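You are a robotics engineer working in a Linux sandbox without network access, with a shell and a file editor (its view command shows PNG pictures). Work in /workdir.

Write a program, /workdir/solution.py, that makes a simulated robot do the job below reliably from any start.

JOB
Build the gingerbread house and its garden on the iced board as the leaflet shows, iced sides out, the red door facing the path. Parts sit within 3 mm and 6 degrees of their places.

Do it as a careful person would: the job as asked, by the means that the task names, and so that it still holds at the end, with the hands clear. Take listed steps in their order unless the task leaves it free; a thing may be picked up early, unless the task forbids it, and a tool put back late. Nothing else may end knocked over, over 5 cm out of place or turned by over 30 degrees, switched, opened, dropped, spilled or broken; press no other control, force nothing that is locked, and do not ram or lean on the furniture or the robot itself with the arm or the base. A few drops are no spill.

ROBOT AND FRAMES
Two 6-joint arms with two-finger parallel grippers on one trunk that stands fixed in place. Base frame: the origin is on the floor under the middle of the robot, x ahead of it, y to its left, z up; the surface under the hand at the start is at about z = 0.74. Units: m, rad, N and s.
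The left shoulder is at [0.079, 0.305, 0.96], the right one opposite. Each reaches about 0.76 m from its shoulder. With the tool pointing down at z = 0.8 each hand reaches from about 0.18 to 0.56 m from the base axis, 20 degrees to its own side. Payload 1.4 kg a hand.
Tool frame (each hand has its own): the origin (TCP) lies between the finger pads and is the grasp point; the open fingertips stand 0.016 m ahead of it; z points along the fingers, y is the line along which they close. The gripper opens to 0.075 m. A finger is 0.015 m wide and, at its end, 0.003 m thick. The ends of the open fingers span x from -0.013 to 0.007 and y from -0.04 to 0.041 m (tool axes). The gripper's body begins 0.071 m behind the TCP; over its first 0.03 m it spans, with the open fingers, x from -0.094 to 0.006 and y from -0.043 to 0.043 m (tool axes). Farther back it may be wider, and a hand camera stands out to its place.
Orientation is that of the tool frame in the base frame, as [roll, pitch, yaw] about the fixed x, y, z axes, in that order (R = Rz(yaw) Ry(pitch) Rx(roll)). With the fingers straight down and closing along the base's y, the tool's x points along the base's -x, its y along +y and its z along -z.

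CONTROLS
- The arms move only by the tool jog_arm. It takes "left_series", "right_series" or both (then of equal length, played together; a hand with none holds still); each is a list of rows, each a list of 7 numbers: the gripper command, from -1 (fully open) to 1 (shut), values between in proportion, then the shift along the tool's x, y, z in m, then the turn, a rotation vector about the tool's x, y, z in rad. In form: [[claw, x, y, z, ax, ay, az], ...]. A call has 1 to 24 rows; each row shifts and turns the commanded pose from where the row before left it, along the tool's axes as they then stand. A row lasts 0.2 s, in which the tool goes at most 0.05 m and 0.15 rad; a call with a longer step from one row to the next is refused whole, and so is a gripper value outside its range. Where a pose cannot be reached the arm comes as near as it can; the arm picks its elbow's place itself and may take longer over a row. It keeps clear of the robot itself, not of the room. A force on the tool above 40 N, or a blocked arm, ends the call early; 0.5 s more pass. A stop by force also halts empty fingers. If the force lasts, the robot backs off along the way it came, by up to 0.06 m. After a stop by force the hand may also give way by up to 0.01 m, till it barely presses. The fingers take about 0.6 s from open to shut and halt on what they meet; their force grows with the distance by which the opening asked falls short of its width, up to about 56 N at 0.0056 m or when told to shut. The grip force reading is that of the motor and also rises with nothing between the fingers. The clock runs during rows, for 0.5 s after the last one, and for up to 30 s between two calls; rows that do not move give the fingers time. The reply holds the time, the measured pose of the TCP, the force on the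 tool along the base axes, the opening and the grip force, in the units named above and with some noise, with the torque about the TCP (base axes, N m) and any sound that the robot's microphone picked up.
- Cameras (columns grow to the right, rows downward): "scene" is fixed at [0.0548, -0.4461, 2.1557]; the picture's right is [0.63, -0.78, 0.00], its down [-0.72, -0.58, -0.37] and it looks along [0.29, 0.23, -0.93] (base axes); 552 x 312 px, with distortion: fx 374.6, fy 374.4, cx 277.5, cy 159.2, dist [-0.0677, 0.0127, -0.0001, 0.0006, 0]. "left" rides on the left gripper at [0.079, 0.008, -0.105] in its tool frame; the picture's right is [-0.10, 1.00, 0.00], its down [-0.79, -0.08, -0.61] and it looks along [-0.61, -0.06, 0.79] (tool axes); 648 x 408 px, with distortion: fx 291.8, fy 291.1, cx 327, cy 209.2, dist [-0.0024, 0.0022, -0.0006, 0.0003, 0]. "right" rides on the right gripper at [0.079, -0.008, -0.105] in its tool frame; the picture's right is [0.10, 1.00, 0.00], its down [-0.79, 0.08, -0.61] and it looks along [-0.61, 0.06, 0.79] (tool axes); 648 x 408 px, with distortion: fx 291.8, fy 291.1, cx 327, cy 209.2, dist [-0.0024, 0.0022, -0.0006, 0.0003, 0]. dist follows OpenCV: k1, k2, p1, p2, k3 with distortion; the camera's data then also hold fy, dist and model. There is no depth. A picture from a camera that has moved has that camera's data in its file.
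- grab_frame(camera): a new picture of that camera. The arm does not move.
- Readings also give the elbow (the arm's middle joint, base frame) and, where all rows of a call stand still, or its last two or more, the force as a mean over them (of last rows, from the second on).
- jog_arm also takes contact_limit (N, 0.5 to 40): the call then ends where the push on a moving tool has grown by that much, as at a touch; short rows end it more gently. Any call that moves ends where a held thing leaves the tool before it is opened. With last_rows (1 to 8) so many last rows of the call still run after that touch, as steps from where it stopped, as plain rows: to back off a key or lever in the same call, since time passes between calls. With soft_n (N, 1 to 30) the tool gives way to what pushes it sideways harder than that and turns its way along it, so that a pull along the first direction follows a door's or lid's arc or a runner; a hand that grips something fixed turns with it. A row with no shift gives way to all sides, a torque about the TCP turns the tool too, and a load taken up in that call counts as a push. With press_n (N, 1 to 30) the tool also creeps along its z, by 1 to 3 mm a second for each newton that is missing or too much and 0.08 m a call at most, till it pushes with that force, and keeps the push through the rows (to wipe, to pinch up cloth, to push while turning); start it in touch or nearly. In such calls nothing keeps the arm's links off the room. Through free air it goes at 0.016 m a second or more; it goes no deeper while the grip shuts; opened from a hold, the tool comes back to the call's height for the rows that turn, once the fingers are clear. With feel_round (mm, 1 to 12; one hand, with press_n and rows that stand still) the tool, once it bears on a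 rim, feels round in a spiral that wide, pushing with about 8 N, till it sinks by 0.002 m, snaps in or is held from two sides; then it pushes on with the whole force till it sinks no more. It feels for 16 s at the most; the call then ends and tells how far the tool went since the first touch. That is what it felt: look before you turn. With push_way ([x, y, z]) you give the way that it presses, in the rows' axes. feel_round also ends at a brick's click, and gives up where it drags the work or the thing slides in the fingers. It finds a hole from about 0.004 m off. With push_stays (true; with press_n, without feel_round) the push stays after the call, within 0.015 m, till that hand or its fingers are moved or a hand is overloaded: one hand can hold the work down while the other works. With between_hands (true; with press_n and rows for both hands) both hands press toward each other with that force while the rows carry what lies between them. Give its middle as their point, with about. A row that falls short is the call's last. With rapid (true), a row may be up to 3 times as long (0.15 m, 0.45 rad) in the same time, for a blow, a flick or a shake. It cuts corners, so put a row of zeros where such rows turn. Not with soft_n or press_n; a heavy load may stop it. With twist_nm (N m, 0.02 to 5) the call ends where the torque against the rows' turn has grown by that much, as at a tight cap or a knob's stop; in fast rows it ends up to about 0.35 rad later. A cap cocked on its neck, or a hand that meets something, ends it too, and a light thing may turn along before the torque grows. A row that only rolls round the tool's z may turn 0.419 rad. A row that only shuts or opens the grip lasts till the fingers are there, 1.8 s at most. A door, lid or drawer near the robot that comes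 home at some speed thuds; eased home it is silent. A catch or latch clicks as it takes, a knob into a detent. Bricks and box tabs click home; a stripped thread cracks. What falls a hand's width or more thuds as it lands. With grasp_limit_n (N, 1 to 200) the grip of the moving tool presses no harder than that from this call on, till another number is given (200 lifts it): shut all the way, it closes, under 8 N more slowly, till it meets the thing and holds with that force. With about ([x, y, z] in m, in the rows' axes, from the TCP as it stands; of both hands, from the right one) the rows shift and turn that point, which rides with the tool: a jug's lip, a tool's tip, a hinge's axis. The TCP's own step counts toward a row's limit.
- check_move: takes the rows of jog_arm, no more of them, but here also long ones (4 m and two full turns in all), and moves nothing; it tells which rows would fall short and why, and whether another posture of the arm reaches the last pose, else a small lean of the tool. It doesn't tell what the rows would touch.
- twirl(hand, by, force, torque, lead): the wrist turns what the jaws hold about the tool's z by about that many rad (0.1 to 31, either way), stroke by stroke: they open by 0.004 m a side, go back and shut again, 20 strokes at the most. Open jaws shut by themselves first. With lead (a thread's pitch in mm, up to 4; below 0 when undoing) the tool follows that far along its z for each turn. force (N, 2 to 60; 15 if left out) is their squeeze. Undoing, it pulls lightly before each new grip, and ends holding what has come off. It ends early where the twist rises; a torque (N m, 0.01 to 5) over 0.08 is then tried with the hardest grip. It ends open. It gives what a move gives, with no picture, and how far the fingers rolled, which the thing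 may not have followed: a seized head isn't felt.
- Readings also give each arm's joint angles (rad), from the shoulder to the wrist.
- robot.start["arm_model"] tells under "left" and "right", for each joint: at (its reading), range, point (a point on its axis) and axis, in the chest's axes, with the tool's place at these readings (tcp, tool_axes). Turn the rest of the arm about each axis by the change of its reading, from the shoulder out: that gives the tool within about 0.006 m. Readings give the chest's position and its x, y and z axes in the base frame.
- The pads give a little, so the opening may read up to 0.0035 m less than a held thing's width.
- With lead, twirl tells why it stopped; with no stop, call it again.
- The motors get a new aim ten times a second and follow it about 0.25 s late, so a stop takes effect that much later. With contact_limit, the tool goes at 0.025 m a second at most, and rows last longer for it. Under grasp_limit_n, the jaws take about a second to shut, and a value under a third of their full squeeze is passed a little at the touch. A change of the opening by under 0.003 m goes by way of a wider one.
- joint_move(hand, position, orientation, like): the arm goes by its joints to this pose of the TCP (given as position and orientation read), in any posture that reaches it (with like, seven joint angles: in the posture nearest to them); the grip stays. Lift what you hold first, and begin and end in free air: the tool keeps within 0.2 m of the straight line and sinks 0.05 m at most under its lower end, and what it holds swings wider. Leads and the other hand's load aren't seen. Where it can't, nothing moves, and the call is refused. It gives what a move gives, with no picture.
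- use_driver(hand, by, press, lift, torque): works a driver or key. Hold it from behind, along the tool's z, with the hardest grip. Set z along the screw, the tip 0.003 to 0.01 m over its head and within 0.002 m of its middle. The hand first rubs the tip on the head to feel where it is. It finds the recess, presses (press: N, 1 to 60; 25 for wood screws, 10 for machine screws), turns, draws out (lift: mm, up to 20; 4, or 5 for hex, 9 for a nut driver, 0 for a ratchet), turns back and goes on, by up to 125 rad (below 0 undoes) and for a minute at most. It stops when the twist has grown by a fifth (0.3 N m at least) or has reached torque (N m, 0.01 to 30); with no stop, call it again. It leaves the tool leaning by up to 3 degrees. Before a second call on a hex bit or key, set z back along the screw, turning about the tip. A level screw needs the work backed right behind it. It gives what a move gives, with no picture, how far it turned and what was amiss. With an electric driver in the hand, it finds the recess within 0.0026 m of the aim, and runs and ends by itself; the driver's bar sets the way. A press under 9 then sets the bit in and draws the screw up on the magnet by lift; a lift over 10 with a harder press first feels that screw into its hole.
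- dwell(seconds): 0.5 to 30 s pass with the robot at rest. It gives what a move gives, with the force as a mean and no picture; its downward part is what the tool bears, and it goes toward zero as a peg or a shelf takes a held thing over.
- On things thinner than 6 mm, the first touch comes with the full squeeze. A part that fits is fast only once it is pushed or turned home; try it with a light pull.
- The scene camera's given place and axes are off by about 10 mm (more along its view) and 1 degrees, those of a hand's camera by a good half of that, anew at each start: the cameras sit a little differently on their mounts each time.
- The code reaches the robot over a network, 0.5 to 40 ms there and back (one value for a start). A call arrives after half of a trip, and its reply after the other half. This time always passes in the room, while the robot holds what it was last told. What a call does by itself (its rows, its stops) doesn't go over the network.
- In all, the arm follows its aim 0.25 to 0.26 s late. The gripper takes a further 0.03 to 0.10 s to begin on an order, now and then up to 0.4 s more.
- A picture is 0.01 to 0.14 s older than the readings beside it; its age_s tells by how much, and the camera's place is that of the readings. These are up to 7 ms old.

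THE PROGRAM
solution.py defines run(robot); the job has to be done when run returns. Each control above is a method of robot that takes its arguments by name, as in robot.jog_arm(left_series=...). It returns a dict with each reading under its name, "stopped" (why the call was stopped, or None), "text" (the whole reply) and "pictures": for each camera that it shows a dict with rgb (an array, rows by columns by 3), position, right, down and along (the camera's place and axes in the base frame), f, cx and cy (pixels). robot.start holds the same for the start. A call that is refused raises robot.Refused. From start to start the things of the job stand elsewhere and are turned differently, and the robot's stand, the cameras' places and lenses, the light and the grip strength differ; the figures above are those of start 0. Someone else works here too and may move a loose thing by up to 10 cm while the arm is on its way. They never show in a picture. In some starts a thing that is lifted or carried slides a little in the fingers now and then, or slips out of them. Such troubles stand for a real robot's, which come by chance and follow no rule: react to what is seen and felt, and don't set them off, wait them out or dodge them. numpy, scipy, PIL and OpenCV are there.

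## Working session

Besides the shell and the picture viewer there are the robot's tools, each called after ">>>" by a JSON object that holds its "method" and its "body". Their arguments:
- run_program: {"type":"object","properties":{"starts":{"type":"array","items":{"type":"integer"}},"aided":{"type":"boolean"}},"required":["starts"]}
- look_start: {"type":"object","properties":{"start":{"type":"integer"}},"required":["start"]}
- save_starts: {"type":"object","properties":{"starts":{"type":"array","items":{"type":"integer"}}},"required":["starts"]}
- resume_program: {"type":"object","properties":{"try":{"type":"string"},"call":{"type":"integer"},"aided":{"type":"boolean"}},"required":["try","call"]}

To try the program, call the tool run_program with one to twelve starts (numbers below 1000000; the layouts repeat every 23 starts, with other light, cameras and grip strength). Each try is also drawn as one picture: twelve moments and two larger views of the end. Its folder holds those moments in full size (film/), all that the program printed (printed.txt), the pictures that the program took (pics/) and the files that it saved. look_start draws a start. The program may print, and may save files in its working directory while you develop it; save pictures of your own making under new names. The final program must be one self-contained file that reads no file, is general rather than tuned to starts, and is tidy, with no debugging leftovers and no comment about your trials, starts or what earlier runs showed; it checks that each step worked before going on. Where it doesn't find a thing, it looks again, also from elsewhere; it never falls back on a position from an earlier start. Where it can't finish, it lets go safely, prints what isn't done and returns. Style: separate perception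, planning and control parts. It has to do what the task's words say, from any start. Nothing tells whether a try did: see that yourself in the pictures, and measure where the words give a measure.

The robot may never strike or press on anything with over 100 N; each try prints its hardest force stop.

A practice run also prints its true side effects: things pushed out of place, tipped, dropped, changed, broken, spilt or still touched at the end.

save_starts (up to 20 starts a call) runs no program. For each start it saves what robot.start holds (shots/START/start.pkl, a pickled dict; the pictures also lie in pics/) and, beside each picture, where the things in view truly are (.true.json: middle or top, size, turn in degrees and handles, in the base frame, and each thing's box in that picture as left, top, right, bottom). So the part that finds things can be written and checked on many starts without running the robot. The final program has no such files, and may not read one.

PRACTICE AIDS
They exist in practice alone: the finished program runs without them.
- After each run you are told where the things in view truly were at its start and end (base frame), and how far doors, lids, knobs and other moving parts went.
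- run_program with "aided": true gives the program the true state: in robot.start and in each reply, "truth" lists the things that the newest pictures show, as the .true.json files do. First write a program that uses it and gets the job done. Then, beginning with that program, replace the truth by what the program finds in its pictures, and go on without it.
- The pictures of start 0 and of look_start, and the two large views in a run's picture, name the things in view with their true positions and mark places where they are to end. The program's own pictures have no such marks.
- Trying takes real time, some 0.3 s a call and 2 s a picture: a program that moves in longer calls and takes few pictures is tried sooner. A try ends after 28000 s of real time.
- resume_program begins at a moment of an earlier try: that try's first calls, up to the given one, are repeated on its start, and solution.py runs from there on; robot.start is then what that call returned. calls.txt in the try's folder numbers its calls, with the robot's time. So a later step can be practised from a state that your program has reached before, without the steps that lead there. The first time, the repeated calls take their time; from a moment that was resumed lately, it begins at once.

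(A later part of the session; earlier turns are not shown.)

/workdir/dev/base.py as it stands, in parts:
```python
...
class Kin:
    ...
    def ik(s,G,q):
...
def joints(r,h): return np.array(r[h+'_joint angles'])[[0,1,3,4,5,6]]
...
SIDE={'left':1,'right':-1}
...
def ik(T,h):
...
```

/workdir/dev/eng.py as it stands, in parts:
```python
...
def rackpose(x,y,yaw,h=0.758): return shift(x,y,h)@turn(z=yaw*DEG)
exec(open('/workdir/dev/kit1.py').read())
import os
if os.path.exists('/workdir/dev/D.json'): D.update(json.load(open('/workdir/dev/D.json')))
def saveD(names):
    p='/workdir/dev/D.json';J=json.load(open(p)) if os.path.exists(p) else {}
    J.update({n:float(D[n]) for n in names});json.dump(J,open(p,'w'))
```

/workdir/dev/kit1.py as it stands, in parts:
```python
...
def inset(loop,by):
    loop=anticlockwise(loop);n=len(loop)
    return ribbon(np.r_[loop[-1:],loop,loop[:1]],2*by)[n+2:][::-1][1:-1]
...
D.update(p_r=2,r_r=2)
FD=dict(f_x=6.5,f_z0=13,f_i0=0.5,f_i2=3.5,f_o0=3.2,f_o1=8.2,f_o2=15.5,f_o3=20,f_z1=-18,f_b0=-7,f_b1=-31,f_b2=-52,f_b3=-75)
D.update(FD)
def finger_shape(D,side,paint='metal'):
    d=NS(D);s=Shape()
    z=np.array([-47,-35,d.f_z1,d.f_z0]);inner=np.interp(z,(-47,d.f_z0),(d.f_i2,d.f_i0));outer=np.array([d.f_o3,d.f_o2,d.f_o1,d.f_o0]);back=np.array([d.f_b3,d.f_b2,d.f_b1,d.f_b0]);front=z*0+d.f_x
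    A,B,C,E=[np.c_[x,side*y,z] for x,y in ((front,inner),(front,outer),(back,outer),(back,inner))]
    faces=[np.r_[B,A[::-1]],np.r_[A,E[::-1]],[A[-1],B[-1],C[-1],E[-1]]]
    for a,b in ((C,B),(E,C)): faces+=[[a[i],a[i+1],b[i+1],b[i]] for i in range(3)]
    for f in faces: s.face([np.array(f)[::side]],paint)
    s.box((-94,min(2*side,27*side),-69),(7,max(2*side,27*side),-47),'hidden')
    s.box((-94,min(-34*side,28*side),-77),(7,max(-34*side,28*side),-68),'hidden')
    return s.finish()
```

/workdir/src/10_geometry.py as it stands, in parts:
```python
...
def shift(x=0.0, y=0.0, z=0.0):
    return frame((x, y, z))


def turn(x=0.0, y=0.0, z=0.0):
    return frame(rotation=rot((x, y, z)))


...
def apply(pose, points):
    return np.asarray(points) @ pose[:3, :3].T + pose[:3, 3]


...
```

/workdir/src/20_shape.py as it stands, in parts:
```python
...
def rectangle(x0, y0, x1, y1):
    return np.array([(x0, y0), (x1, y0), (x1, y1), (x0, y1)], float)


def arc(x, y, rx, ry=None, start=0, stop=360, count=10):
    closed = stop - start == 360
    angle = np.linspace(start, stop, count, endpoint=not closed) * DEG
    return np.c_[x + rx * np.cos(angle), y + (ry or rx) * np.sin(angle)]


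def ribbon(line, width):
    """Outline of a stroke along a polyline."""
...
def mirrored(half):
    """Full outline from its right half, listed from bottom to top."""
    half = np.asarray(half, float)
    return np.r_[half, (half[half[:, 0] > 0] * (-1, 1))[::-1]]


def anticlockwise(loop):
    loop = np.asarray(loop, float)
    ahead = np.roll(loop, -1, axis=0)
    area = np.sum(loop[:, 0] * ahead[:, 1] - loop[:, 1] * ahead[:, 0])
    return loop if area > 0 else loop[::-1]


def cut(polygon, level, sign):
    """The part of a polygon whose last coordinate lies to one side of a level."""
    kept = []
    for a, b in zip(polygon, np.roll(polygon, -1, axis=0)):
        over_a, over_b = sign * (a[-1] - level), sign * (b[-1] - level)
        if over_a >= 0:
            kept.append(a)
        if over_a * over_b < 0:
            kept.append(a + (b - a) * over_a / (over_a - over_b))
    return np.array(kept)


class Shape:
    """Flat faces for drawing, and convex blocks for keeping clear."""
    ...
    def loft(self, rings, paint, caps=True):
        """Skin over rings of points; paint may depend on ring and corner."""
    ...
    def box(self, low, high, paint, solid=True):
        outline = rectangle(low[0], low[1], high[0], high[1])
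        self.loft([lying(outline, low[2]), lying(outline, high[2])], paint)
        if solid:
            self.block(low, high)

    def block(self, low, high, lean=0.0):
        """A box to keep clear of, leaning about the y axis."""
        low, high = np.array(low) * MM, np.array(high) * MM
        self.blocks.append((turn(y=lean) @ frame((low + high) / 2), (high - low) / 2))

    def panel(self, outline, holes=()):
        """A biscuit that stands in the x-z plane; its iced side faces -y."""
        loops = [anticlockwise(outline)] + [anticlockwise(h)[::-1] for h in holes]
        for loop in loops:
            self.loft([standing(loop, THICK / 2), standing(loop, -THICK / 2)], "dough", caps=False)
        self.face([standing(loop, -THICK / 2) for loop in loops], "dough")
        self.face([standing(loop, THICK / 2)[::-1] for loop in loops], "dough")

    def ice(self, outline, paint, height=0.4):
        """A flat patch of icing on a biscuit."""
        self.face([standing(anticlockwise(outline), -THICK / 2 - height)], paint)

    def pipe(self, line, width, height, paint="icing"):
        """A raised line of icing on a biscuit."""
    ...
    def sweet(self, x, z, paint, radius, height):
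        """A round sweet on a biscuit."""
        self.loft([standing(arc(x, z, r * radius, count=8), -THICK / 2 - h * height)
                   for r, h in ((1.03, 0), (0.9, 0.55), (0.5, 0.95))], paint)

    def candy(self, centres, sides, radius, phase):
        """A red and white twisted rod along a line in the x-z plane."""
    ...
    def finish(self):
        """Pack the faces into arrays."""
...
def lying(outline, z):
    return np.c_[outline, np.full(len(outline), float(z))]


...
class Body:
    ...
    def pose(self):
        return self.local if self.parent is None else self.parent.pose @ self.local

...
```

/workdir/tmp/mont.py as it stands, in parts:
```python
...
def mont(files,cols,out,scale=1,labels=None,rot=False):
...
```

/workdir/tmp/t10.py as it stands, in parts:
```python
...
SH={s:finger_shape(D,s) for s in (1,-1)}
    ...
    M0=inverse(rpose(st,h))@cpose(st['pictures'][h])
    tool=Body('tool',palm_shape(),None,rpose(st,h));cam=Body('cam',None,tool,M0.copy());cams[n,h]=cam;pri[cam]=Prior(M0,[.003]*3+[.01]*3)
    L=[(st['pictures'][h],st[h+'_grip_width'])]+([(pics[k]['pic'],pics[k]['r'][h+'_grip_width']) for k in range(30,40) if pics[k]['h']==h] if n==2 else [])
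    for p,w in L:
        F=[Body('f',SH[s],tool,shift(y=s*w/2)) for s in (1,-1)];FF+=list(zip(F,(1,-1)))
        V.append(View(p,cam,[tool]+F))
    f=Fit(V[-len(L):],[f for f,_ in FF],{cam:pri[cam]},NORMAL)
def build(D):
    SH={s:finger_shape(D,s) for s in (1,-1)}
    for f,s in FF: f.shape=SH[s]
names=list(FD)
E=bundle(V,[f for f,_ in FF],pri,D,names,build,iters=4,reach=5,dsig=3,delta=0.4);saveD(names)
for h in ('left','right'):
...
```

View /workdir/start0/pics/000_scene.png

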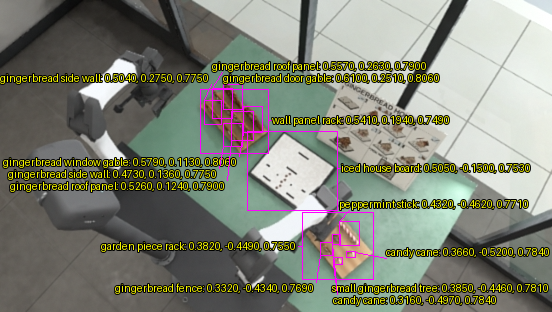

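View /workdir/start0/pics/000_left.png

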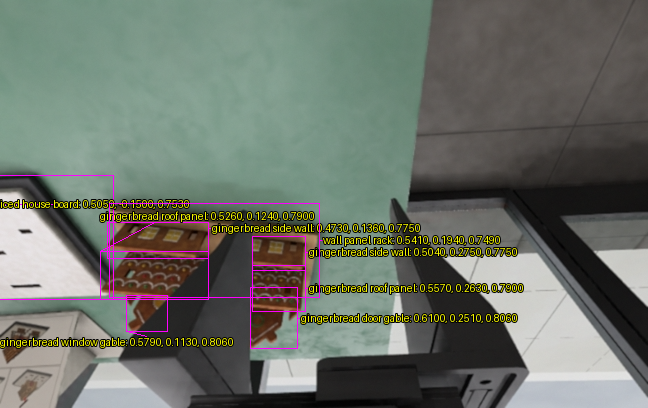

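View /workdir/tmp/b.png

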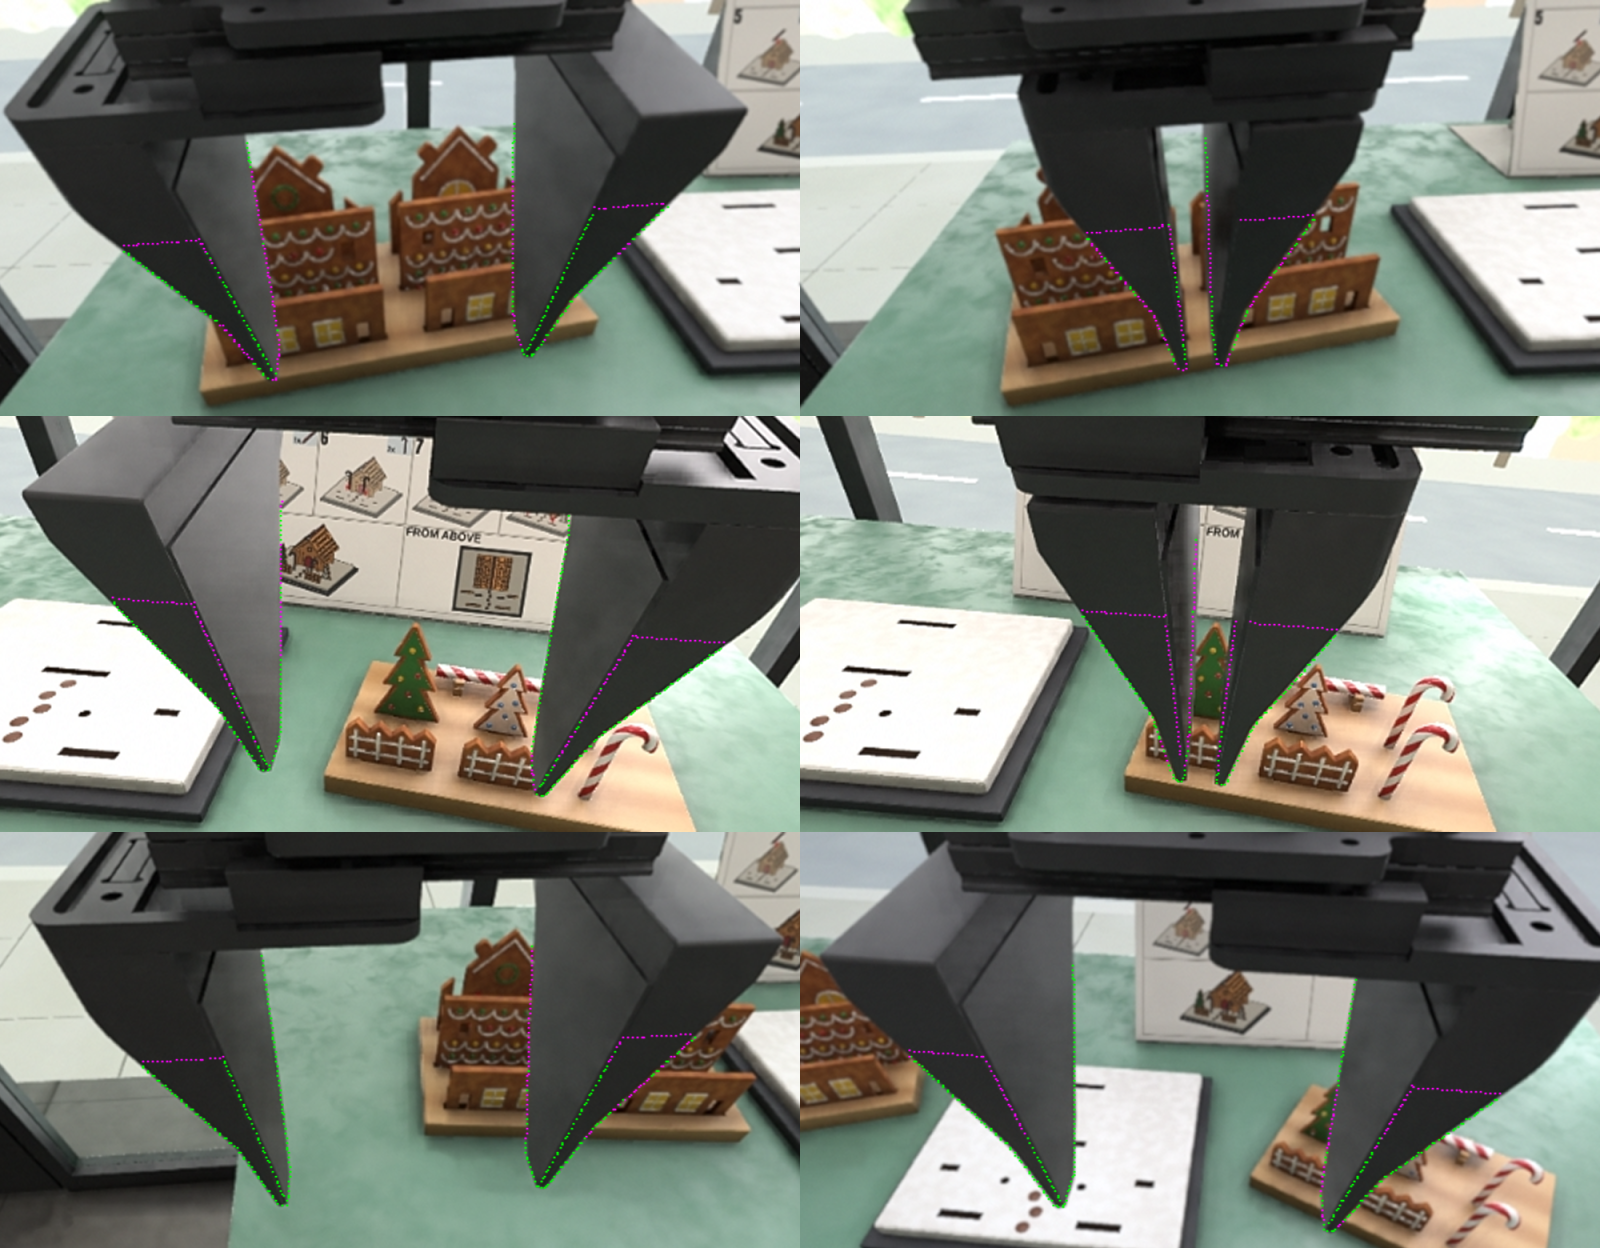

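```bash
cd /workdir; ls shots/0 shots/0/pics; python3 -c "
import json
j=json.load(open('shots/0/pics/000_scene.true.json'));print(json.dumps(j)[:3500])"; ls runs/007_start2 runs/007_start2/*|head -40; cat tmp/mont.py
```

```text
shots/0:
pics
start.pkl

shots/0/pics:
000_left.json
000_left.png
000_left.true.json
000_right.json
000_right.png
000_right.true.json
000_scene.json
000_scene.png
000_scene.true.json
{"time_s": 0.0, "things": [{"name": "gingerbread door gable", "centre": [0.61, 0.251, 0.806], "size": [0.116, 0.007, 0.119], "yaw": -103.0, "tilt": 0, "foot_top_z": [0.747, 0.866], "box": [223, 84, 242, 109]}, {"name": "gingerbread window gable", "centre": [0.579, 0.113, 0.806], "size": [0.116, 0.007, 0.119], "yaw": -103.0, "tilt": 0, "foot_top_z": [0.747, 0.866], "box": [243, 106, 262, 132]}, {"name": "gingerbread side wall", "centre": [0.504, 0.275, 0.775], "size": [0.112, 0.007, 0.058], "yaw": -103.0, "tilt": 0, "foot_top_z": [0.746, 0.804], "box": [204, 100, 221, 124]}, {"name": "gingerbread side wall", "centre": [0.473, 0.136, 0.775], "size": [0.112, 0.007, 0.058], "yaw": -103.0, "tilt": 0, "foot_top_z": [0.746, 0.804], "box": [223, 123, 242, 146]}, {"name": "gingerbread roof panel", "centre": [0.557, 0.263, 0.79], "size": [0.124, 0.007, 0.088], "yaw": -103.0, "tilt": 0, "foot_top_z": [0.746, 0.834], "box": [212, 88, 232, 118]}, {"name": "gingerbread roof panel", "centre": [0.526, 0.124, 0.79], "size": [0.124, 0.007, 0.088], "yaw": -103.0, "tilt": 0, "foot_top_z": [0.746, 0.834], "box": [231, 111, 253, 140]}, {"name": "peppermint stick", "centre": [0.432, -0.462, 0.771], "size": [0.011, 0.011, 0.12], "yaw": -14.0, "tilt": 90, "foot_top_z": [0.766, 0.777], "box": [339, 221, 359, 245]}, {"name": "tall gingerbread tree", "centre": [0.403, -0.374, 0.791], "size":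 [0.052, 0.007, 0.089], "yaw": -104.0, "tilt": 0, "foot_top_z": [0.747, 0.836]}, {"name": "small gingerbread tree", "centre": [0.385, -0.446, 0.781], "size": [0.042, 0.007, 0.069], "yaw": -104.0, "tilt": 0, "foot_top_z": [0.747, 0.816], "box": [332, 234, 340, 244]}, {"name": "gingerbread fence", "centre": [0.351, -0.359, 0.769], "size": [0.06, 0.007, 0.044], "yaw": -104.0, "tilt": 0, "foot_top_z": [0.747, 0.791]}, {"name": "gingerbread fence", "centre": [0.332, -0.434, 0.769], "size": [0.06, 0.007, 0.044], "yaw": -104.0, "tilt": 0, "foot_top_z": [0.747, 0.791], "box": [320, 242, 332, 255]}, {"name": "candy cane", "centre": [0.316, -0.497, 0.784], "size": [0.03, 0.008, 0.077], "yaw": -104.0, "tilt": 2, "foot_top_z": [0.745, 0.824], "box": [333, 257, 342, 264]}, {"name": "candy cane", "centre": [0.366, -0.52, 0.784], "size": [0.03, 0.008, 0.077], "yaw": -104.0, "tilt": 2, "foot_top_z": [0.745, 0.824], "box": [346, 251, 355, 257]}, {"name": "garden piece rack", "centre": [0.382, -0.449, 0.755], "size": [0.24, 0.15, 0.031], "yaw": -104.0, "tilt": 0, "foot_top_z": [0.74, 0.771], "box": [302, 212, 373, 279]}, {"name": "iced house board", "centre": [0.505, -0.15, 0.753], "size": [0.274, 0.244, 0.026], "yaw": -90.0, "tilt": 0, "foot_top_z": [0.74, 0.766], "box": [247, 131, 337, 210]}, {"name": "wall panel rack", "centre": [0.541, 0.194, 0.749], "size": [0.29, 0.15, 0.018], "yaw": -103.0, "tilt": 0, "foot_top_z": [0.74, 0.758], "box": [200, 89, 268, 153]}]}
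runs/007_start2/calls.txt
runs/007_start2/film.png
runs/007_start2/printed.txt
runs/007_start2/solution.py

runs/007_start2:
calls.txt
film
film.png
pics
printed.txt
solution.py

runs/007_start2/film:
00_0s.png
01_6s.png
02_11s.png
03_17s.png
04_22s.png
05_27s.png
06_27s.png
07_33s.png
08_40s.png
09_45s.png
10_50s.png
11_53s.png

runs/007_start2/pics:
000_left.json
000_left.png
000_right.json
000_right.png
000_scene.json
000_scene.png
014_right.json
014_right.png
029_right.json
029_right.png
044_left.json
044_left.png
import sys,cv2,numpy as np
def mont(files,cols,out,scale=1,labels=None,rot=False):
    ims=[cv2.imread(f) if isinstance(f,str) else f for f in files]
    if rot: ims=[np.ascontiguousarray(i[::-1,::-1]) for i in ims]
    ims=[cv2.resize(i,None,fx=scale,fy=scale,interpolation=cv2.INTER_CUBIC if scale>1 else cv2.INTER_AREA) for i in ims]
    h=max(i.shape[0] for i in ims);w=max(i.shape[1] for i in ims)
    rows=(len(ims)+cols-1)//cols
    M=np.zeros((rows*h,cols*w,3),np.uint8)
    for k,i in enumerate(ims):
        r,c=divmod(k,cols);M[r*h:r*h+i.shape[0],c*w:c*w+i.shape[1]]=i
        if labels: cv2.putText(M,str(labels[k]),(c*w+4,r*h+16),0,0.55,(0,255,255),2)
    cv2.imwrite(out,M)
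if __name__=='__main__':
    mont(sys.argv[4:],int(sys.argv[2]),sys.argv[1],float(sys.argv[3]),[f.split('/')[-1][:-4] for f in sys.argv[4:]])
```

```bash
cd /workdir; python3 - <<'E'
import json
J=json.load(open('dev/D.json'))
J={k:v for k,v in J.items() if not k.startswith('f_')}
json.dump(J,open('dev/D.json','w'))
s=open('dev/kit1.py').read()
s=s.replace("s.box((-94,min(2*side,27*side),-69),(7,max(2*side,27*side),-47),'hidden')","s.box((-94,min(2*side,27*side),-69),(d.f_x+1,max(2*side,27*side),-46),'hidden')")
s=s.replace("FD=dict(f_x=6.5,","FD=dict(f_k=0,f_x=6.5,")
open('dev/kit1.py','w').write(s)
s=open('tmp/t10.py').read()
s=s.replace("FF+=list(zip(F,(1,-1)))","FF+=list(zip(F,(1,-1)))\n        for f_ in F: f_.w=w")
s=s.replace("for f,s in FF: f.shape=SH[s]","for f,s in FF: f.shape=SH[s];f.local=shift(y=s*(f.w/2+D['f_k']*MM*(1-f.w/.075)))")
s=s.replace("[.003]*3+[.01]*3)\n","[.001]*3+[.004]*3)\n")
s=s.replace(";saveD(names)","")
open('tmp/t10.py','w').write(s)
E
time python3 tmp/t10.py
```

```text
it 0 n 15255 inl 0.65 rms 0.356
it 1 n 15639 inl 0.71 rms 0.291
it 2 n 15689 inl 0.72 rms 0.289
it 3 n 15726 inl 0.71 rms 0.306
f_k=-0.96(0.03), f_x=9.80(0.04), f_z0=12.41(0.05), f_i0=0.85(0.02), f_i2=4.23(0.03), f_o0=3.29(0.04), f_o1=8.91(0.04), f_o2=16.73(0.04), f_o3=21.56(0.05), f_z1=-16.86(0.05), f_b0=-4.39(0.08), f_b1=-32.71(0.06), f_b2=-48.28(0.09), f_b3=-65.39(1.26)
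left [ 0.41 -1.73 -4.18  2.28  1.01  1.43] [2.68 2.98 3.6  5.76 5.86 6.27]
[[ -0.4   -1.51  -8.4    0.98  17.08  11.42]
 [ -2.47  -6.84  -7.57   0.93  -1.49  -0.92]
 [  5.77  -2.97  -5.9   -0.91   0.68 -14.64]
 [ -0.97  -3.25  -5.29   2.74  -6.05  -0.44]
 [ -2.09  -3.61  -2.34  13.15  -8.09   8.99]
 [ -5.27  -1.43  -1.21  -0.6   -8.48   5.43]]
right [ 0.19 -1.27 -4.83  3.52  0.99 -0.77] [2.05 2.53 5.01 5.07 4.25 6.27]
[[ 3.31 -2.99  0.79 -0.73 -7.28 -6.84]
 [-1.81 -5.88 -2.81  9.08  7.96 -4.11]
 [-3.48  1.98 -5.49 -8.09  2.13  1.19]
 [-1.03 -0.93 -4.83 -0.    1.49 -1.83]
 [ 0.1   3.12 -0.94 -0.92 -0.15 -3.16]
 [-1.93 -2.82  3.16  0.95  1.54 -4.75]]
real	1m25.778s
user	1m22.306s
sys	0m5.915s
```

```bash
cd /workdir; cat > src/30_kit.py <<'E'


# ============================================================================
# The kit: its pieces, their places in the racks and on the board
# ============================================================================
# A piece stands in its x-z plane with its iced side towards -y. The board's and
# the racks' frames lie in the middle of their tops, x to the right, y away.

THICK = 6.7
STRIPE = 9.19
TENON = 11.3
APEX = 107.8
SWEET = (2.37, 2.2)
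FRONT, BACK = -THICK / 2 - 2.2, THICK / 2
BOARD_Z, RACK_Z = 0.765, 0.758


def slab(shape, x0, z0, x1, z1, front=FRONT):
    shape.block((x0, front, z0), (x1, BACK, z1))


def gable_shape(door):
    def on_slope(run, rise):
        return (run + rise) * 0.5 ** 0.5, APEX + (rise - run) * 0.5 ** 0.5

    shape = Shape()
    shape.panel(mirrored([
        (25, -TENON), (25, 0), (57.8, 0), (57.8, APEX - 57.8), (47.1, APEX - 47.1), (47.1, 28.8),
        (37.5, 28.8), (37.5, APEX - 37.5), on_slope(37.15, 0), on_slope(37.15, 6), on_slope(35.9, 11.5),
        on_slope(25.3, 11.5), on_slope(24.05, 6), on_slope(24.05, 0), (0, APEX)]))
    shape.pipe([(-31.4, 69.3), (0, 100.5), (31.4, 69.3)], 1.6, 1.6)
    if door:
        doorway = np.r_[[(13, 0)], arc(0, 29.9, 13, None, 0, 180, 9), [(-13, 0)]]
        shape.ice(doorway, "red")
        shape.pipe(doorway, 2.1, 1.6)
        shape.pipe(arc(0, 68.35, 9.05, None, 0, 359.9, 13), 3.2, 1.9, "green")
        for k, paint in enumerate(("red", "green", "yellow", "red")):
            for side in (-1, 1):
                shape.sweet(side * 23.5, 10 + 11.9 * k, paint, *SWEET)
        shape.sweet(7.05, 19.3, "yellow", 2, 2.2)
    else:
        shape.ice(arc(0, 48.05, 16.1, count=18), "pane")
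        for line in (arc(0, 48.05, 16.1, None, 0, 359.9, 19),
                     [(-16.1, 48.05), (16.1, 48.05)], [(0, 31.95), (0, 64.15)]):
            shape.pipe(line, 2.1, 1.6)
        for k in range(-2, 3):
            shape.sweet(12.1 * k, 13.7, "icing", *SWEET)
    slab(shape, -57.8, 0, 57.8, 28.8)
    slab(shape, -37.5, 28.8, 37.5, APEX - 37.5)
    peak = APEX * 0.5 ** 0.5
    shape.block((-peak, FRONT, peak - 53), (53 - peak, BACK, peak), 45 * DEG)
    shape.block((24 - peak, -BACK, peak), (37.2 - peak, BACK, peak + 11.5), 45 * DEG)
    shape.block((peak - 37.2, -BACK, peak), (peak - 24, BACK, peak + 11.5), -45 * DEG)
    slab(shape, -57.8, 28.8, -47.1, 60, -BACK)
    slab(shape, 47.1, 28.8, 57.8, 60, -BACK)
    slab(shape, -25, -TENON, 25, 0, -BACK)
    return shape.finish()


def wall_shape():
    shape = Shape()
    shape.panel(mirrored([(35.6, 0), (35.6, 31.5), (44.9, 31.5), (44.9, 0), (55.9, 0), (55.9, 58)]))
    for x in (-16.15, 16.15):
        shape.ice(rectangle(x - 8.9, 18.2, x + 8.9, 37.8), "pane")
        for k in (-1, 0, 1):
            shape.pipe([(x + 8.9 * k, 17.5), (x + 8.9 * k, 38.5)], 2.1, 1.6)
            shape.pipe([(x - 9.6, 28 + 9.8 * k), (x + 9.6, 28 + 9.8 * k)], 2.1, 1.6)
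    slab(shape, -55.9, 0, 55.9, 58, -BACK)
    return shape.finish()


def roof_shape():
    shape = Shape()
    shape.panel(rectangle(-62, 0, 62, 88), [rectangle(35.2 * k, 49.2, 45.3 * k, 65.6) for k in (-1, 1)])
    for z, paint, count in ((79.7, "green", 6), (62.55, "red", 3), (44.5, "yellow", 6),
                            (29.6, "green", 6), (15.2, "red", 6)):
        for x in 19.16 * (np.arange(count) - (count - 1) / 2):
            shape.pipe(arc(x, z, 9.85, 10.0, 180, 360, 7), 1.6, 1.6)
            shape.sweet(x, z - 2.2, paint, *SWEET)
    slab(shape, -62, 0, 62, 88)
    return shape.finish()


def tree_shape(crown, paint, sweets, sweet_paints):
    shape = Shape()
    height = crown[-1][1]
    shape.panel(mirrored([(8, -TENON), (8, 0)] + crown[:-1] + [(1.45, height)]))
    shape.ice(inset(mirrored(crown[:-1] + [(0, height + 2.4)]), 1.6), paint)
    for (x, z), sweet_paint in zip(sweets, itertools.cycle(sweet_paints)):
        shape.sweet(x, z, sweet_paint, *SWEET)
    for (wide, low), (_, high) in zip(crown[::2], crown[1::2]):
        slab(shape, -wide, low, wide, (low + high) / 2)
        slab(shape, -0.7 * wide, (low + high) / 2, 0.7 * wide, high)
    slab(shape, -8, -TENON, 8, 0, -BACK)
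    return shape.finish()


def fence_shape():
    shape = Shape()
    shape.panel(mirrored([(18, -TENON), (18, 0), (30, 0), (30, 24.6), (22.5, 32.35),
                          (15, 24.6), (7.5, 32.35), (0, 24.6)]))
    for z in (8.7, 19.8):
        shape.pipe([(-27.2, z), (27.2, z)], 1.6, 1.6)
    for k in (-3, -1, 1, 3):
        shape.pipe([(7.55 * k, 3.7), (7.55 * k, 28.5)], 2.1, 1.6)
    slab(shape, -30, 0, 30, 32.4)
    slab(shape, -18, -TENON, 18, 0, -BACK)
    return shape.finish()


def cane_shape():
    shape = Shape()
    angle = np.r_[0, np.linspace(0, np.pi, 9), np.pi]
    sides = np.c_[np.cos(angle), 0 * angle, -np.sin(angle)]
    hubs = np.c_[np.full(11, 10.06), np.zeros(11), np.r_[-12, np.full(9, 52.1), 50.2]]
    shape.candy(hubs - 10.06 * sides, sides, 3.85, 16.3)
    shape.block((-3.9, -3.9, -12), (3.9, 3.9, 50))
    shape.block((-3.9, -3.9, 50), (24, 3.9, 66))
    return shape.finish()


def stick_shape():
    shape = Shape()
    shape.candy(np.array([(-60, 0, 0), (60, 0, 0)]), [(0, 0, -1)] * 2, 5.4, 17.2)
    shape.block((-60, -5.4, -5.4), (60, 5.4, 5.4))
    return shape.finish()


def board_shape():
    shape = Shape()
    shape.box((-137, -122, -25), (137, 122, -13), "slate")
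    shape.loft([lying(rectangle(i - 125, i - 110, 125 - i, 110 - i), z)
                for i, z in ((0, -13), (0, -1.55), (1.55, 0))], "snow")
    shape.block((-125, -110, -13), (125, 110, 0))
    slots = [(0, -4.7, 25.8), (0, 75.8, 25.8)]
    for side in (-1, 1):
        slots += [(88.6 * side, -45, 8.5), (58.25 * side, -92.3, 18.6)]
        shape.face([lying(arc(34.25 * side, -54.05, 4.2, count=14), 0.05)], "hole")
    for x, y, half in slots:
        shape.face([lying(rectangle(x - half, y - 3.85, x + half, y + 3.85), 0.05)], "hole")
    for k in range(6):
        shape.face([lying(arc(3 * (-1) ** k, -21 - 15.57 * k, 5.8, count=14), 0.4)], "button")
    return shape.finish()


def rack_shape(half_length):
    shape = Shape()
    shape.box((-half_length, -75, -18), (half_length, 75, 0), "wood")
    return shape.finish()


def leaflet_shape():
    shape = Shape()
    shape.box((-210, -1, 0), (210, 1, 297), "snow")
    return shape.finish()


def at(x, y, z=0.0, yaw=0.0):
    return shift(x * MM, y * MM, z * MM) @ turn(z=yaw * DEG)


def roof_place(side):
    return at(0, 35.55, APEX, 90 * side) @ turn(x=-45 * DEG) @ at(0, -THICK / 2, -88)


SHAPES = {
    "door gable": gable_shape(True), "window gable": gable_shape(False),
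    "wall": wall_shape(), "roof": roof_shape(), "stick": stick_shape(),
    "cane": cane_shape(), "fence": fence_shape(),
    "tall tree": tree_shape(
        [(26.4, 0), (10.3, 29.1), (20.1, 29.1), (6, 54.1), (13.2, 54.1), (0, 78.4)], "green",
        [(0, 60.5), (5.8, 40.8), (-6.7, 36), (0, 23.5), (10.6, 11.6), (-11.9, 9.5)], ("yellow", "red")),
    "small tree": tree_shape(
        [(20.7, 0), (8.3, 21.4), (15.9, 21.4), (4.9, 40), (10.4, 40), (0, 57.8)], "icing",
        [(0, 45.3), (4.7, 30.9), (-5.4, 27.3), (0, 18.2), (8.5, 9.3), (-9.7, 7.5)], ("blue",))}

RACKS = {
    "panel rack": [
        ("door gable", at(-71.4, 54.2, 0.5)), ("window gable", at(71.4, 54.2, 0.5)),
        ("roof", at(-71.4, 0, -11.5)), ("roof", at(71.4, 0, -11.5)),
        ("wall", at(-71.4, -54.2, -12)), ("wall", at(71.4, -54.2, -12))],
    "garden rack": [
        ("tall tree", at(-77.5, 2.3)), ("small tree", at(-3.5, 2.3)),
        ("fence", at(-79.8, -51.8, 0.5)), ("fence", at(-1.4, -51.8, 0.5)),
        ("cane", at(52.7, -52, -1.3) @ turn(y=0.05)), ("cane", at(62.7, 2, -1.3) @ turn(y=0.05)),
        ("stick", at(0, 52.4, 13.6))]}

# The leaflet's steps: the place's name, the kind of piece and its pose on the board.
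STEPS = [
    ("back gable", "window gable", at(0, 75.8, 0, 180)),
    ("front gable", "door gable", at(0, -4.7)),
    ("left wall", "wall", at(-42.25, 35.55, 0, -90)),
    ("right wall", "wall", at(42.25, 35.55, 0, 90)),
    ("left roof", "roof", roof_place(-1)),
    ("right roof", "roof", roof_place(1)),
    ("ridge", "stick", at(0, 35.55, 115, 90)),
    ("left cane", "cane", at(-34.25, -54.05, 0, 180)),
    ("right cane", "cane", at(34.25, -54.05)),
    ("left tree", "tall tree", at(-88.6, -45)),
    ("right tree", "small tree", at(88.6, -45)),
    ("left fence", "fence", at(-58.25, -92.3)),
    ("right fence", "fence", at(58.25, -92.3))]


def finger_shape(side):
    """A finger in the tool's axes; the inside of its tip lies at y = 0."""
    shape = Shape()
    z = np.array([-43.4, -31.4, -13.3, 16.0])
    front, back = np.full(4, 7.0), np.array([-68.2, -51.1, -35.5, -7.2])
    inner, outer = (16 - z) * 0.057, np.array([20.7, 15.9, 8.05, 2.45])
    a, b, c, d = (np.c_[x, side * y, z] for x, y in
                  ((front, inner), (front, outer), (back, outer), (back, inner)))
    faces = [np.r_[b, a[::-1]], np.r_[a, d[::-1]], [a[-1], b[-1], c[-1], d[-1]]]
    faces += [[p[i], p[i + 1], q[i + 1], q[i]] for p, q in ((c, b), (d, c)) for i in range(3)]
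    for face in faces:
        shape.face([np.array(face)[::side]], "metal")

    def span(x0, x1, y0, y1, z0, z1):
        return (x0, min(side * y0, side * y1), z0), (x1, max(side * y0, side * y1), z1)

    shape.box(*span(-94, 8, 1, 27, -69, -42.5), "hidden")
    shape.box(*span(-94, 8, -34, 28, -77, -68), "hidden", solid=False)
    shape.block(*span(-7, 7, 0, 5, 2, 16))
    shape.block(*span(-20, 7, 1, 8.5, -14, 2))
    shape.block(*span(-35, 7, 2, 14, -28, -14))
    shape.block(*span(-52, 7, 2, 20, -43, -28))
    shape.block(*span(-17, -3, 0.5, 8, -35, 6.5), 44 * DEG)
    shape.block(*span(-13, 3, 2, 20, -85, -35), 48 * DEG)
    return shape.finish()


def palm_shape():
    """The gripper's body, its motor and its camera."""
    shape = Shape()
    shape.box((-94, -48, -101), (7, 48, -75), "hidden")
    shape.box((-75, -31, -205), (-13, 31, -101), "hidden")
    shape.block((0, -14, -135), (70, 14, -105))
    shape.block((68, -22, -132), (100, 22, -98))
    return shape.finish()
E
cat >> src/20_shape.py <<'E'
E
python3 - <<'E'
s=open('/workdir/src/20_shape.py').read()
s=s.replace('''def cut(polygon''','''def inset(loop, by):
    loop = anticlockwise(loop)
    return ribbon(np.r_[loop[-1:], loop, loop[:1]], 2 * by)[-2:len(loop) + 2:-1]


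def cut(polygon''')
open('/workdir/src/20_shape.py','w').write(s)
E
cat > tmp/k1.py <<'E'
for f in ('10_geometry','20_shape','30_kit'): exec(open('/workdir/src/%s.py'%f).read())
ims=[]
L=dict(SHAPES);L['finger']=finger_shape(1);L['palm']=palm_shape()
for n,s in L.items():
    I=np.full((420,420,3),255,np.uint8)
    sc=3 if n!='palm' else 1.5
    P=lambda p:(int(210+p[0]*1e3*sc+(100 if n=='finger' else 0)),int((370 if n not in('finger','palm') else 70)-p[2]*1e3*sc))
    for a,b in zip(s.starts,s.ends): cv2.line(I,P(a),P(b),(0,0,0))
    for T,h in s.blocks:
        c=[apply(T,h*(x,0,z)) for x,z in((1,1),(1,-1),(-1,-1),(-1,1))]
        for i in range(4): cv2.line(I,P(c[i]),P(c[i-1]),(0,0,255))
    ims.append(I)
import sys;sys.path.insert(0,'tmp');from mont import mont
mont(ims,4,'tmp/a.png',0.8,list(L))
E
python3 tmp/k1.py
```

```text
(no output)
```

View /workdir/tmp/a.png

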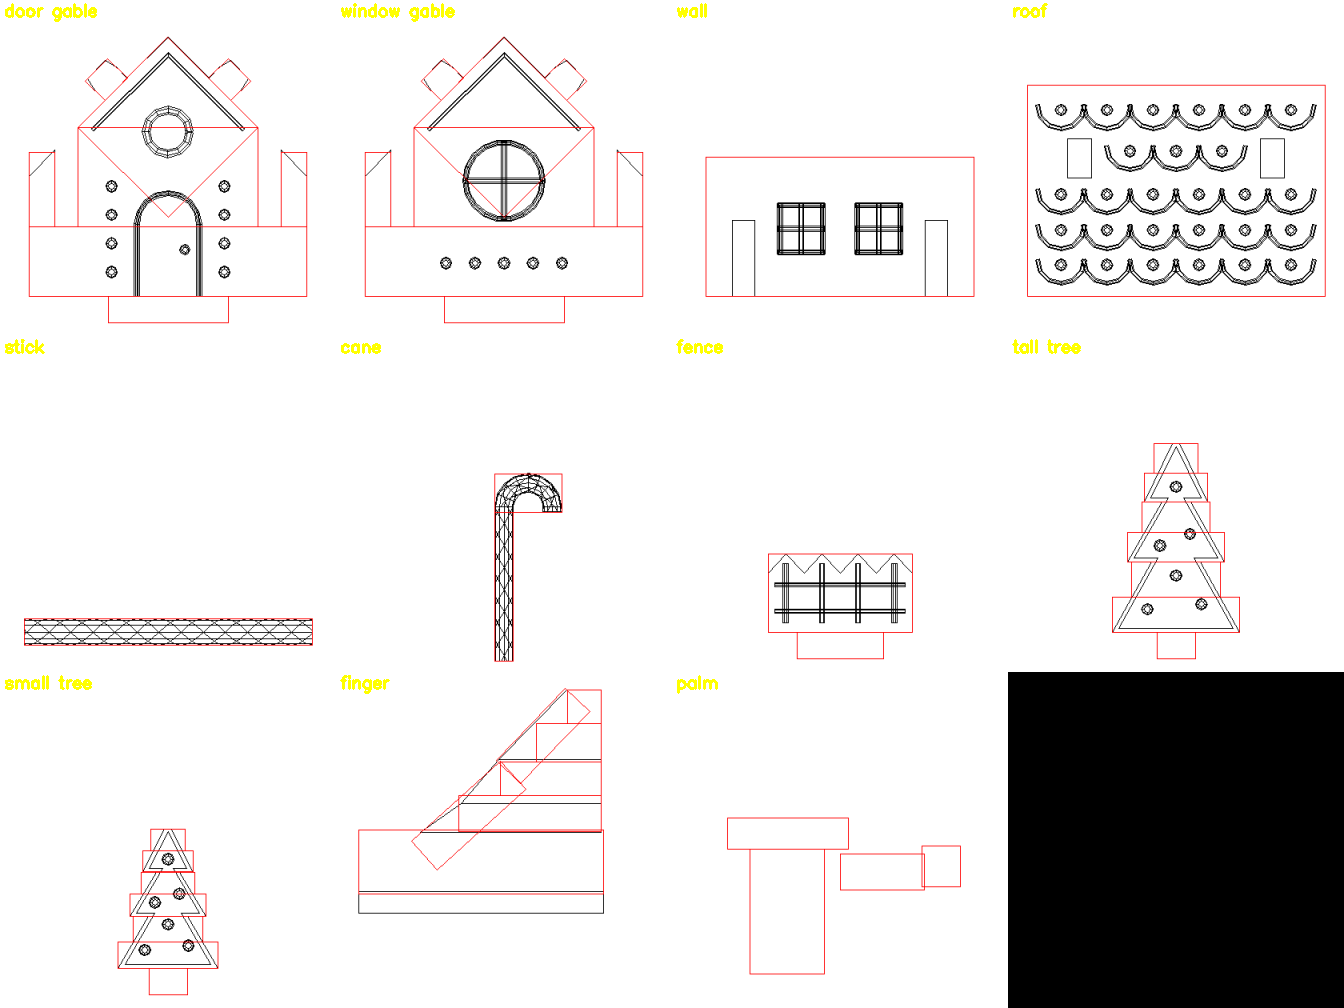

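```bash
cd /workdir; cat dev/ex3.py; cat runs/006_start2/printed.txt | cut -c1-200 | head -90; python3 - <<'E'
import json,pickle,sys,numpy as np
sys.path.insert(0,'dev');from base import *
for n in range(0,23,3):
    j=json.load(open(f'shots/{n}/pics/000_scene.true.json'));s=pickle.load(open(f'shots/{n}/start.pkl','rb'))
    print(n,[(t['name'][:8],t['foot_top_z'],t['yaw']) for t in j['things'] if 'board' in t['name'] or 'rack' in t['name']],[np.round(ik(pose(s,h),h)[0]-joints(s,h),3) for h in SIDE][0])
E
```

```text
np.set_printoptions(precision=4,suppress=True,linewidth=170)
def look(tgt,az,el,dist,off=15):
    az,el=np.radians(az),np.radians(el)
    d=np.array([np.cos(az)*np.cos(el),np.sin(az)*np.cos(el),-np.sin(el)])
    c=np.array(tgt)-d*dist
    pitch=np.pi/2-el+np.radians(off-37.7)
    R=Rz(az)@Ry(-pitch)@DOWN
    return T_of(R,c-R@np.array([0.079,0,-0.105]))
class Bot:
    def __init__(s,robot):
        s.robot=robot;s.r=robot.start;s.cmd={h:pose(s.r,h) for h in SIDE};s.g={h:-1 for h in SIDE};s.log=[];s.pics=[]
    def send(s,h,poses,still=0,**kw):
        rows=[];A=s.cmd[h]
        for G in poses: rows+=rows_between(A,G,s.g[h]);A=G
        rows+=[[s.g[h],0,0,0,0,0,0]]*still
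        while rows:
            s.r=s.robot.jog_arm(**{h+'_series':rows[:24]},**kw);rows=rows[24:]
            if s.r['stopped']: print('STOP',s.r['text']);break
        s.cmd[h]=A;s.log.append((h,A,s.r))
        P=pose(s.r,h);e=inv(A)@P
        if np.linalg.norm(e[:3,3])>0.02 or np.linalg.norm(logR(e[:3,:3]))>0.07: print('OFF',e,s.r['text'])
        return s.r
    def travel(s,h,G,zmin=0.0,still=1):
        q0=ik(s.cmd[h],h)[0];q1,m=ik(G,h);assert m>0,(G,q1,m)
        n=int(np.ceil(max(np.abs(q1-q0).max()/0.08,1)))
        P=[fk(q0+(q1-q0)*k/n,h) for k in range(1,n+1)]
        return s.send(h,P,still)
    def snap(s,h,tag=''):
        p=s.robot.grab_frame(camera=h)['pictures'][h];s.pics.append(dict(h=h,pic=p,r=s.r,tag=tag));return p
    def save(s): pickle.dump((s.log,s.pics),open('log.pkl','wb'))
def plan():
    L=[]
    b=[0.505,-0.1,0.766]
    for az,el,dist in ((0,55,0.26),(20,60,0.24),(45,60,0.24),(80,62,0.24),(-30,55,0.24)): L.append(('right',look(b,az,el,dist,8)))
    for p in ((0.45,-0.05),(0.45,-0.15),(0.51,-0.1),(0.56,-0.1)):
        for az,el in ((0,55),(60,48)): L.append(('right',look([*p,0.766],az,el,0.17)))
    L.append(('right',look([0.45,-0.25,0.8],0,50,0.25)))
    gr=np.array([0.478,-0.435]);a=np.radians(-8);ex=np.array([np.cos(a),np.sin(a)]);ey=np.array([-ex[1],ex[0]])
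    for dx,dy in ((-0.05,0.05),(0,0.05),(0,-0.04),(-0.05,-0.04)):
        p=gr+ex*dx+ey*dy
        for az,el,dist in ((-8,25,0.19),(-8,55,0.19),(-45,48,0.19)): L.append(('right',look([*p,0.79],az,el,dist)))
    for az,el,dist in ((-8,66,0.23),(-50,60,0.22),(-95,55,0.22),(30,60,0.22),(70,55,0.22)):
        L.append(('right',look([*gr,0.77],az,el,dist)))
    for h,G in L: print(G[:3,3],ik(G,h)[1])
    return [(h,G) for h,G in L if ik(G,h)[1]>0.02]
def run(robot):
    B=Bot(robot)
    for h,G in plan():
        B.travel(h,G);B.snap(h)
    B.travel('right',T_of(Ry(-0.2)@DOWN,[0.3,-0.35,0.9]))
    B.travel('left',T_of(Ry(-0.2)@DOWN,[0.27,0.25,0.9]))
    for g in (-1,-0.3,0.4,0.8,1):
        for h in SIDE:
            B.g[h]=g;B.send(h,[],5);B.snap(h,'fingers');print(g,B.r[h+'_grip_width'],B.r[h+'_finger_force'])
    B.g['left']=0.4;B.g['right']=-1
    B.travel('left',T_of(DOWN,[0.3,0.06,0.92]))
    B.travel('right',look([0.3,0.06,0.97],90,10,0.3,10));B.snap('right','grip')
    B.travel('left',T_of(Rz(-np.pi/2)@DOWN,[0.3,0.06,0.92]));B.snap('right','grip')
    B.travel('left',T_of(Rz(-np.pi/4)@DOWN,[0.3,0.06,0.92]));B.snap('right','grip')
    B.travel('left',T_of(DOWN,[0.3,0.3,0.95]))
    rng=np.random.default_rng(0)
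    G0=T_of(Rz(0.3)@Ry(-0.6)@DOWN,[0.52,-0.12,0.86])
    B.travel('right',G0);q0=ik(G0,'right')[0];dq=np.zeros(6);v=np.zeros(6)
    for k in range(100):
        flip=rng.random(6)<0.12
        v=np.where(flip|(v==0),rng.choice([-1,1],6)*rng.uniform(0.001,0.008,6),v)
        v=np.where(np.abs(dq+v)>0.04,-v,v);dq+=v
        B.send('right',[fk(q0+dq,'right')])
    B.send('right',[],5);B.send('right',[],5)
    B.save()
[ 0.4442 -0.1     0.8817] 0.3929271708851245
[ 0.467  -0.1138  0.8693] 0.2065321669733553
[ 0.4764 -0.1286  0.8693] 0.20703622074918804
[ 0.4986 -0.1363  0.8706] 0.14833278912368897
[ 0.4623 -0.0754  0.8653] 0.34459490388262526
[ 0.452  -0.05    0.8195] 0.6783370248246847
[ 0.4478 -0.0539  0.8193] 0.90125590142429
[ 0.452  -0.15    0.8195] 0.8320522090966798
[ 0.4478 -0.1539  0.8193] 0.9583519511161056
[ 0.512  -0.1     0.8195] 0.5231971728597309
[ 0.5078 -0.1039  0.8193] 0.7723988845971759
[ 0.562  -0.1     0.8195] -0.5195298985443528
[ 0.5578 -0.1039  0.8193] 0.31370375559166064
[ 0.396  -0.25    0.9148] 0.753853419205776
[ 0.3928 -0.3725  0.8458] 0.5229324476780648
[ 0.4261 -0.3772  0.8599] 0.8042817464481555
[ 0.4228 -0.3659  0.8582] 0.9209520752064912
[ 0.4423 -0.3795  0.8458] 0.7222259971349447
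[ 0.4756 -0.3842  0.8599] 0.7023363139928407
[ 0.4723 -0.3729  0.8582] 0.8372055797691325
[ 0.4298 -0.4686  0.8458] 0.8159841214373924
[ 0.4631 -0.4733  0.8599] 0.6564535937803471
[ 0.4598 -0.462   0.8582] 0.8561123596848934
[ 0.3802 -0.4617  0.8458] 0.626836640585839
[ 0.4136 -0.4663  0.8599] 0.764871825514978
[ 0.4103 -0.455   0.8582] 0.947633041485439
[ 0.4659 -0.4333  0.8769] 0.3101795165868175
[ 0.4662 -0.421   0.8664] 0.5243099970195637
[ 0.4803 -0.4085  0.8645] 0.4629719659890028
[ 0.4622 -0.4441  0.8664] 0.49913214621780955
[ 0.4689 -0.46    0.8645] 0.40279617184557304
-1 0.0753 0.0
-1 0.0748 0.0
-0.3 0.049 0.1
-0.3 0.0491 0.2
0.4 0.0228 0.1
0.4 0.023 0.1
0.8 0.0082 0.0
0.8 0.008 0.2
1 0.0001 43.8
1 0.0001 44.2
0 [('garden p', [0.74, 0.771], -104.0), ('iced hou', [0.74, 0.766], -90.0), ('wall pan', [0.74, 0.758], -103.0)] [-0.001  0.     0.    -0.001 -0.    -0.001]
3 [('wall pan', [0.74, 0.758], -108.0), ('garden p', [0.74, 0.771], -73.0)] [ 0.    -0.    -0.001  0.001 -0.002 -0.   ]
6 [('iced hou', [0.74, 0.766], -90.0), ('garden p', [0.74, 0.771], -116.0), ('wall pan', [0.74, 0.758], -70.0)] [-0.    -0.001  0.     0.001 -0.001 -0.001]
9 [('garden p', [0.74, 0.771], -76.0), ('wall pan', [0.74, 0.758], -80.0)] [-0.001  0.001  0.001  0.    -0.     0.001]
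12 [('wall pan', [0.74, 0.758], -74.0), ('garden p', [0.74, 0.771], -95.0)] [ 0.     0.     0.001 -0.    -0.     0.   ]
15 [('wall pan', [0.74, 0.758], -82.0), ('iced hou', [0.74, 0.766], -90.0), ('garden p', [0.74, 0.771], -93.0)] [ 0.     0.001 -0.001  0.     0.001 -0.   ]
18 [('wall pan', [0.74, 0.758], -68.0), ('garden p', [0.74, 0.771], -113.0)] [ 0.001 -0.     0.001 -0.001 -0.001  0.   ]
21 [('wall pan', [0.74, 0.758], -109.0), ('garden p', [0.74, 0.771], -121.0), ('iced hou', [0.74, 0.766], -90.0)] [ 0.     0.    -0.     0.     0.001  0.001]
```

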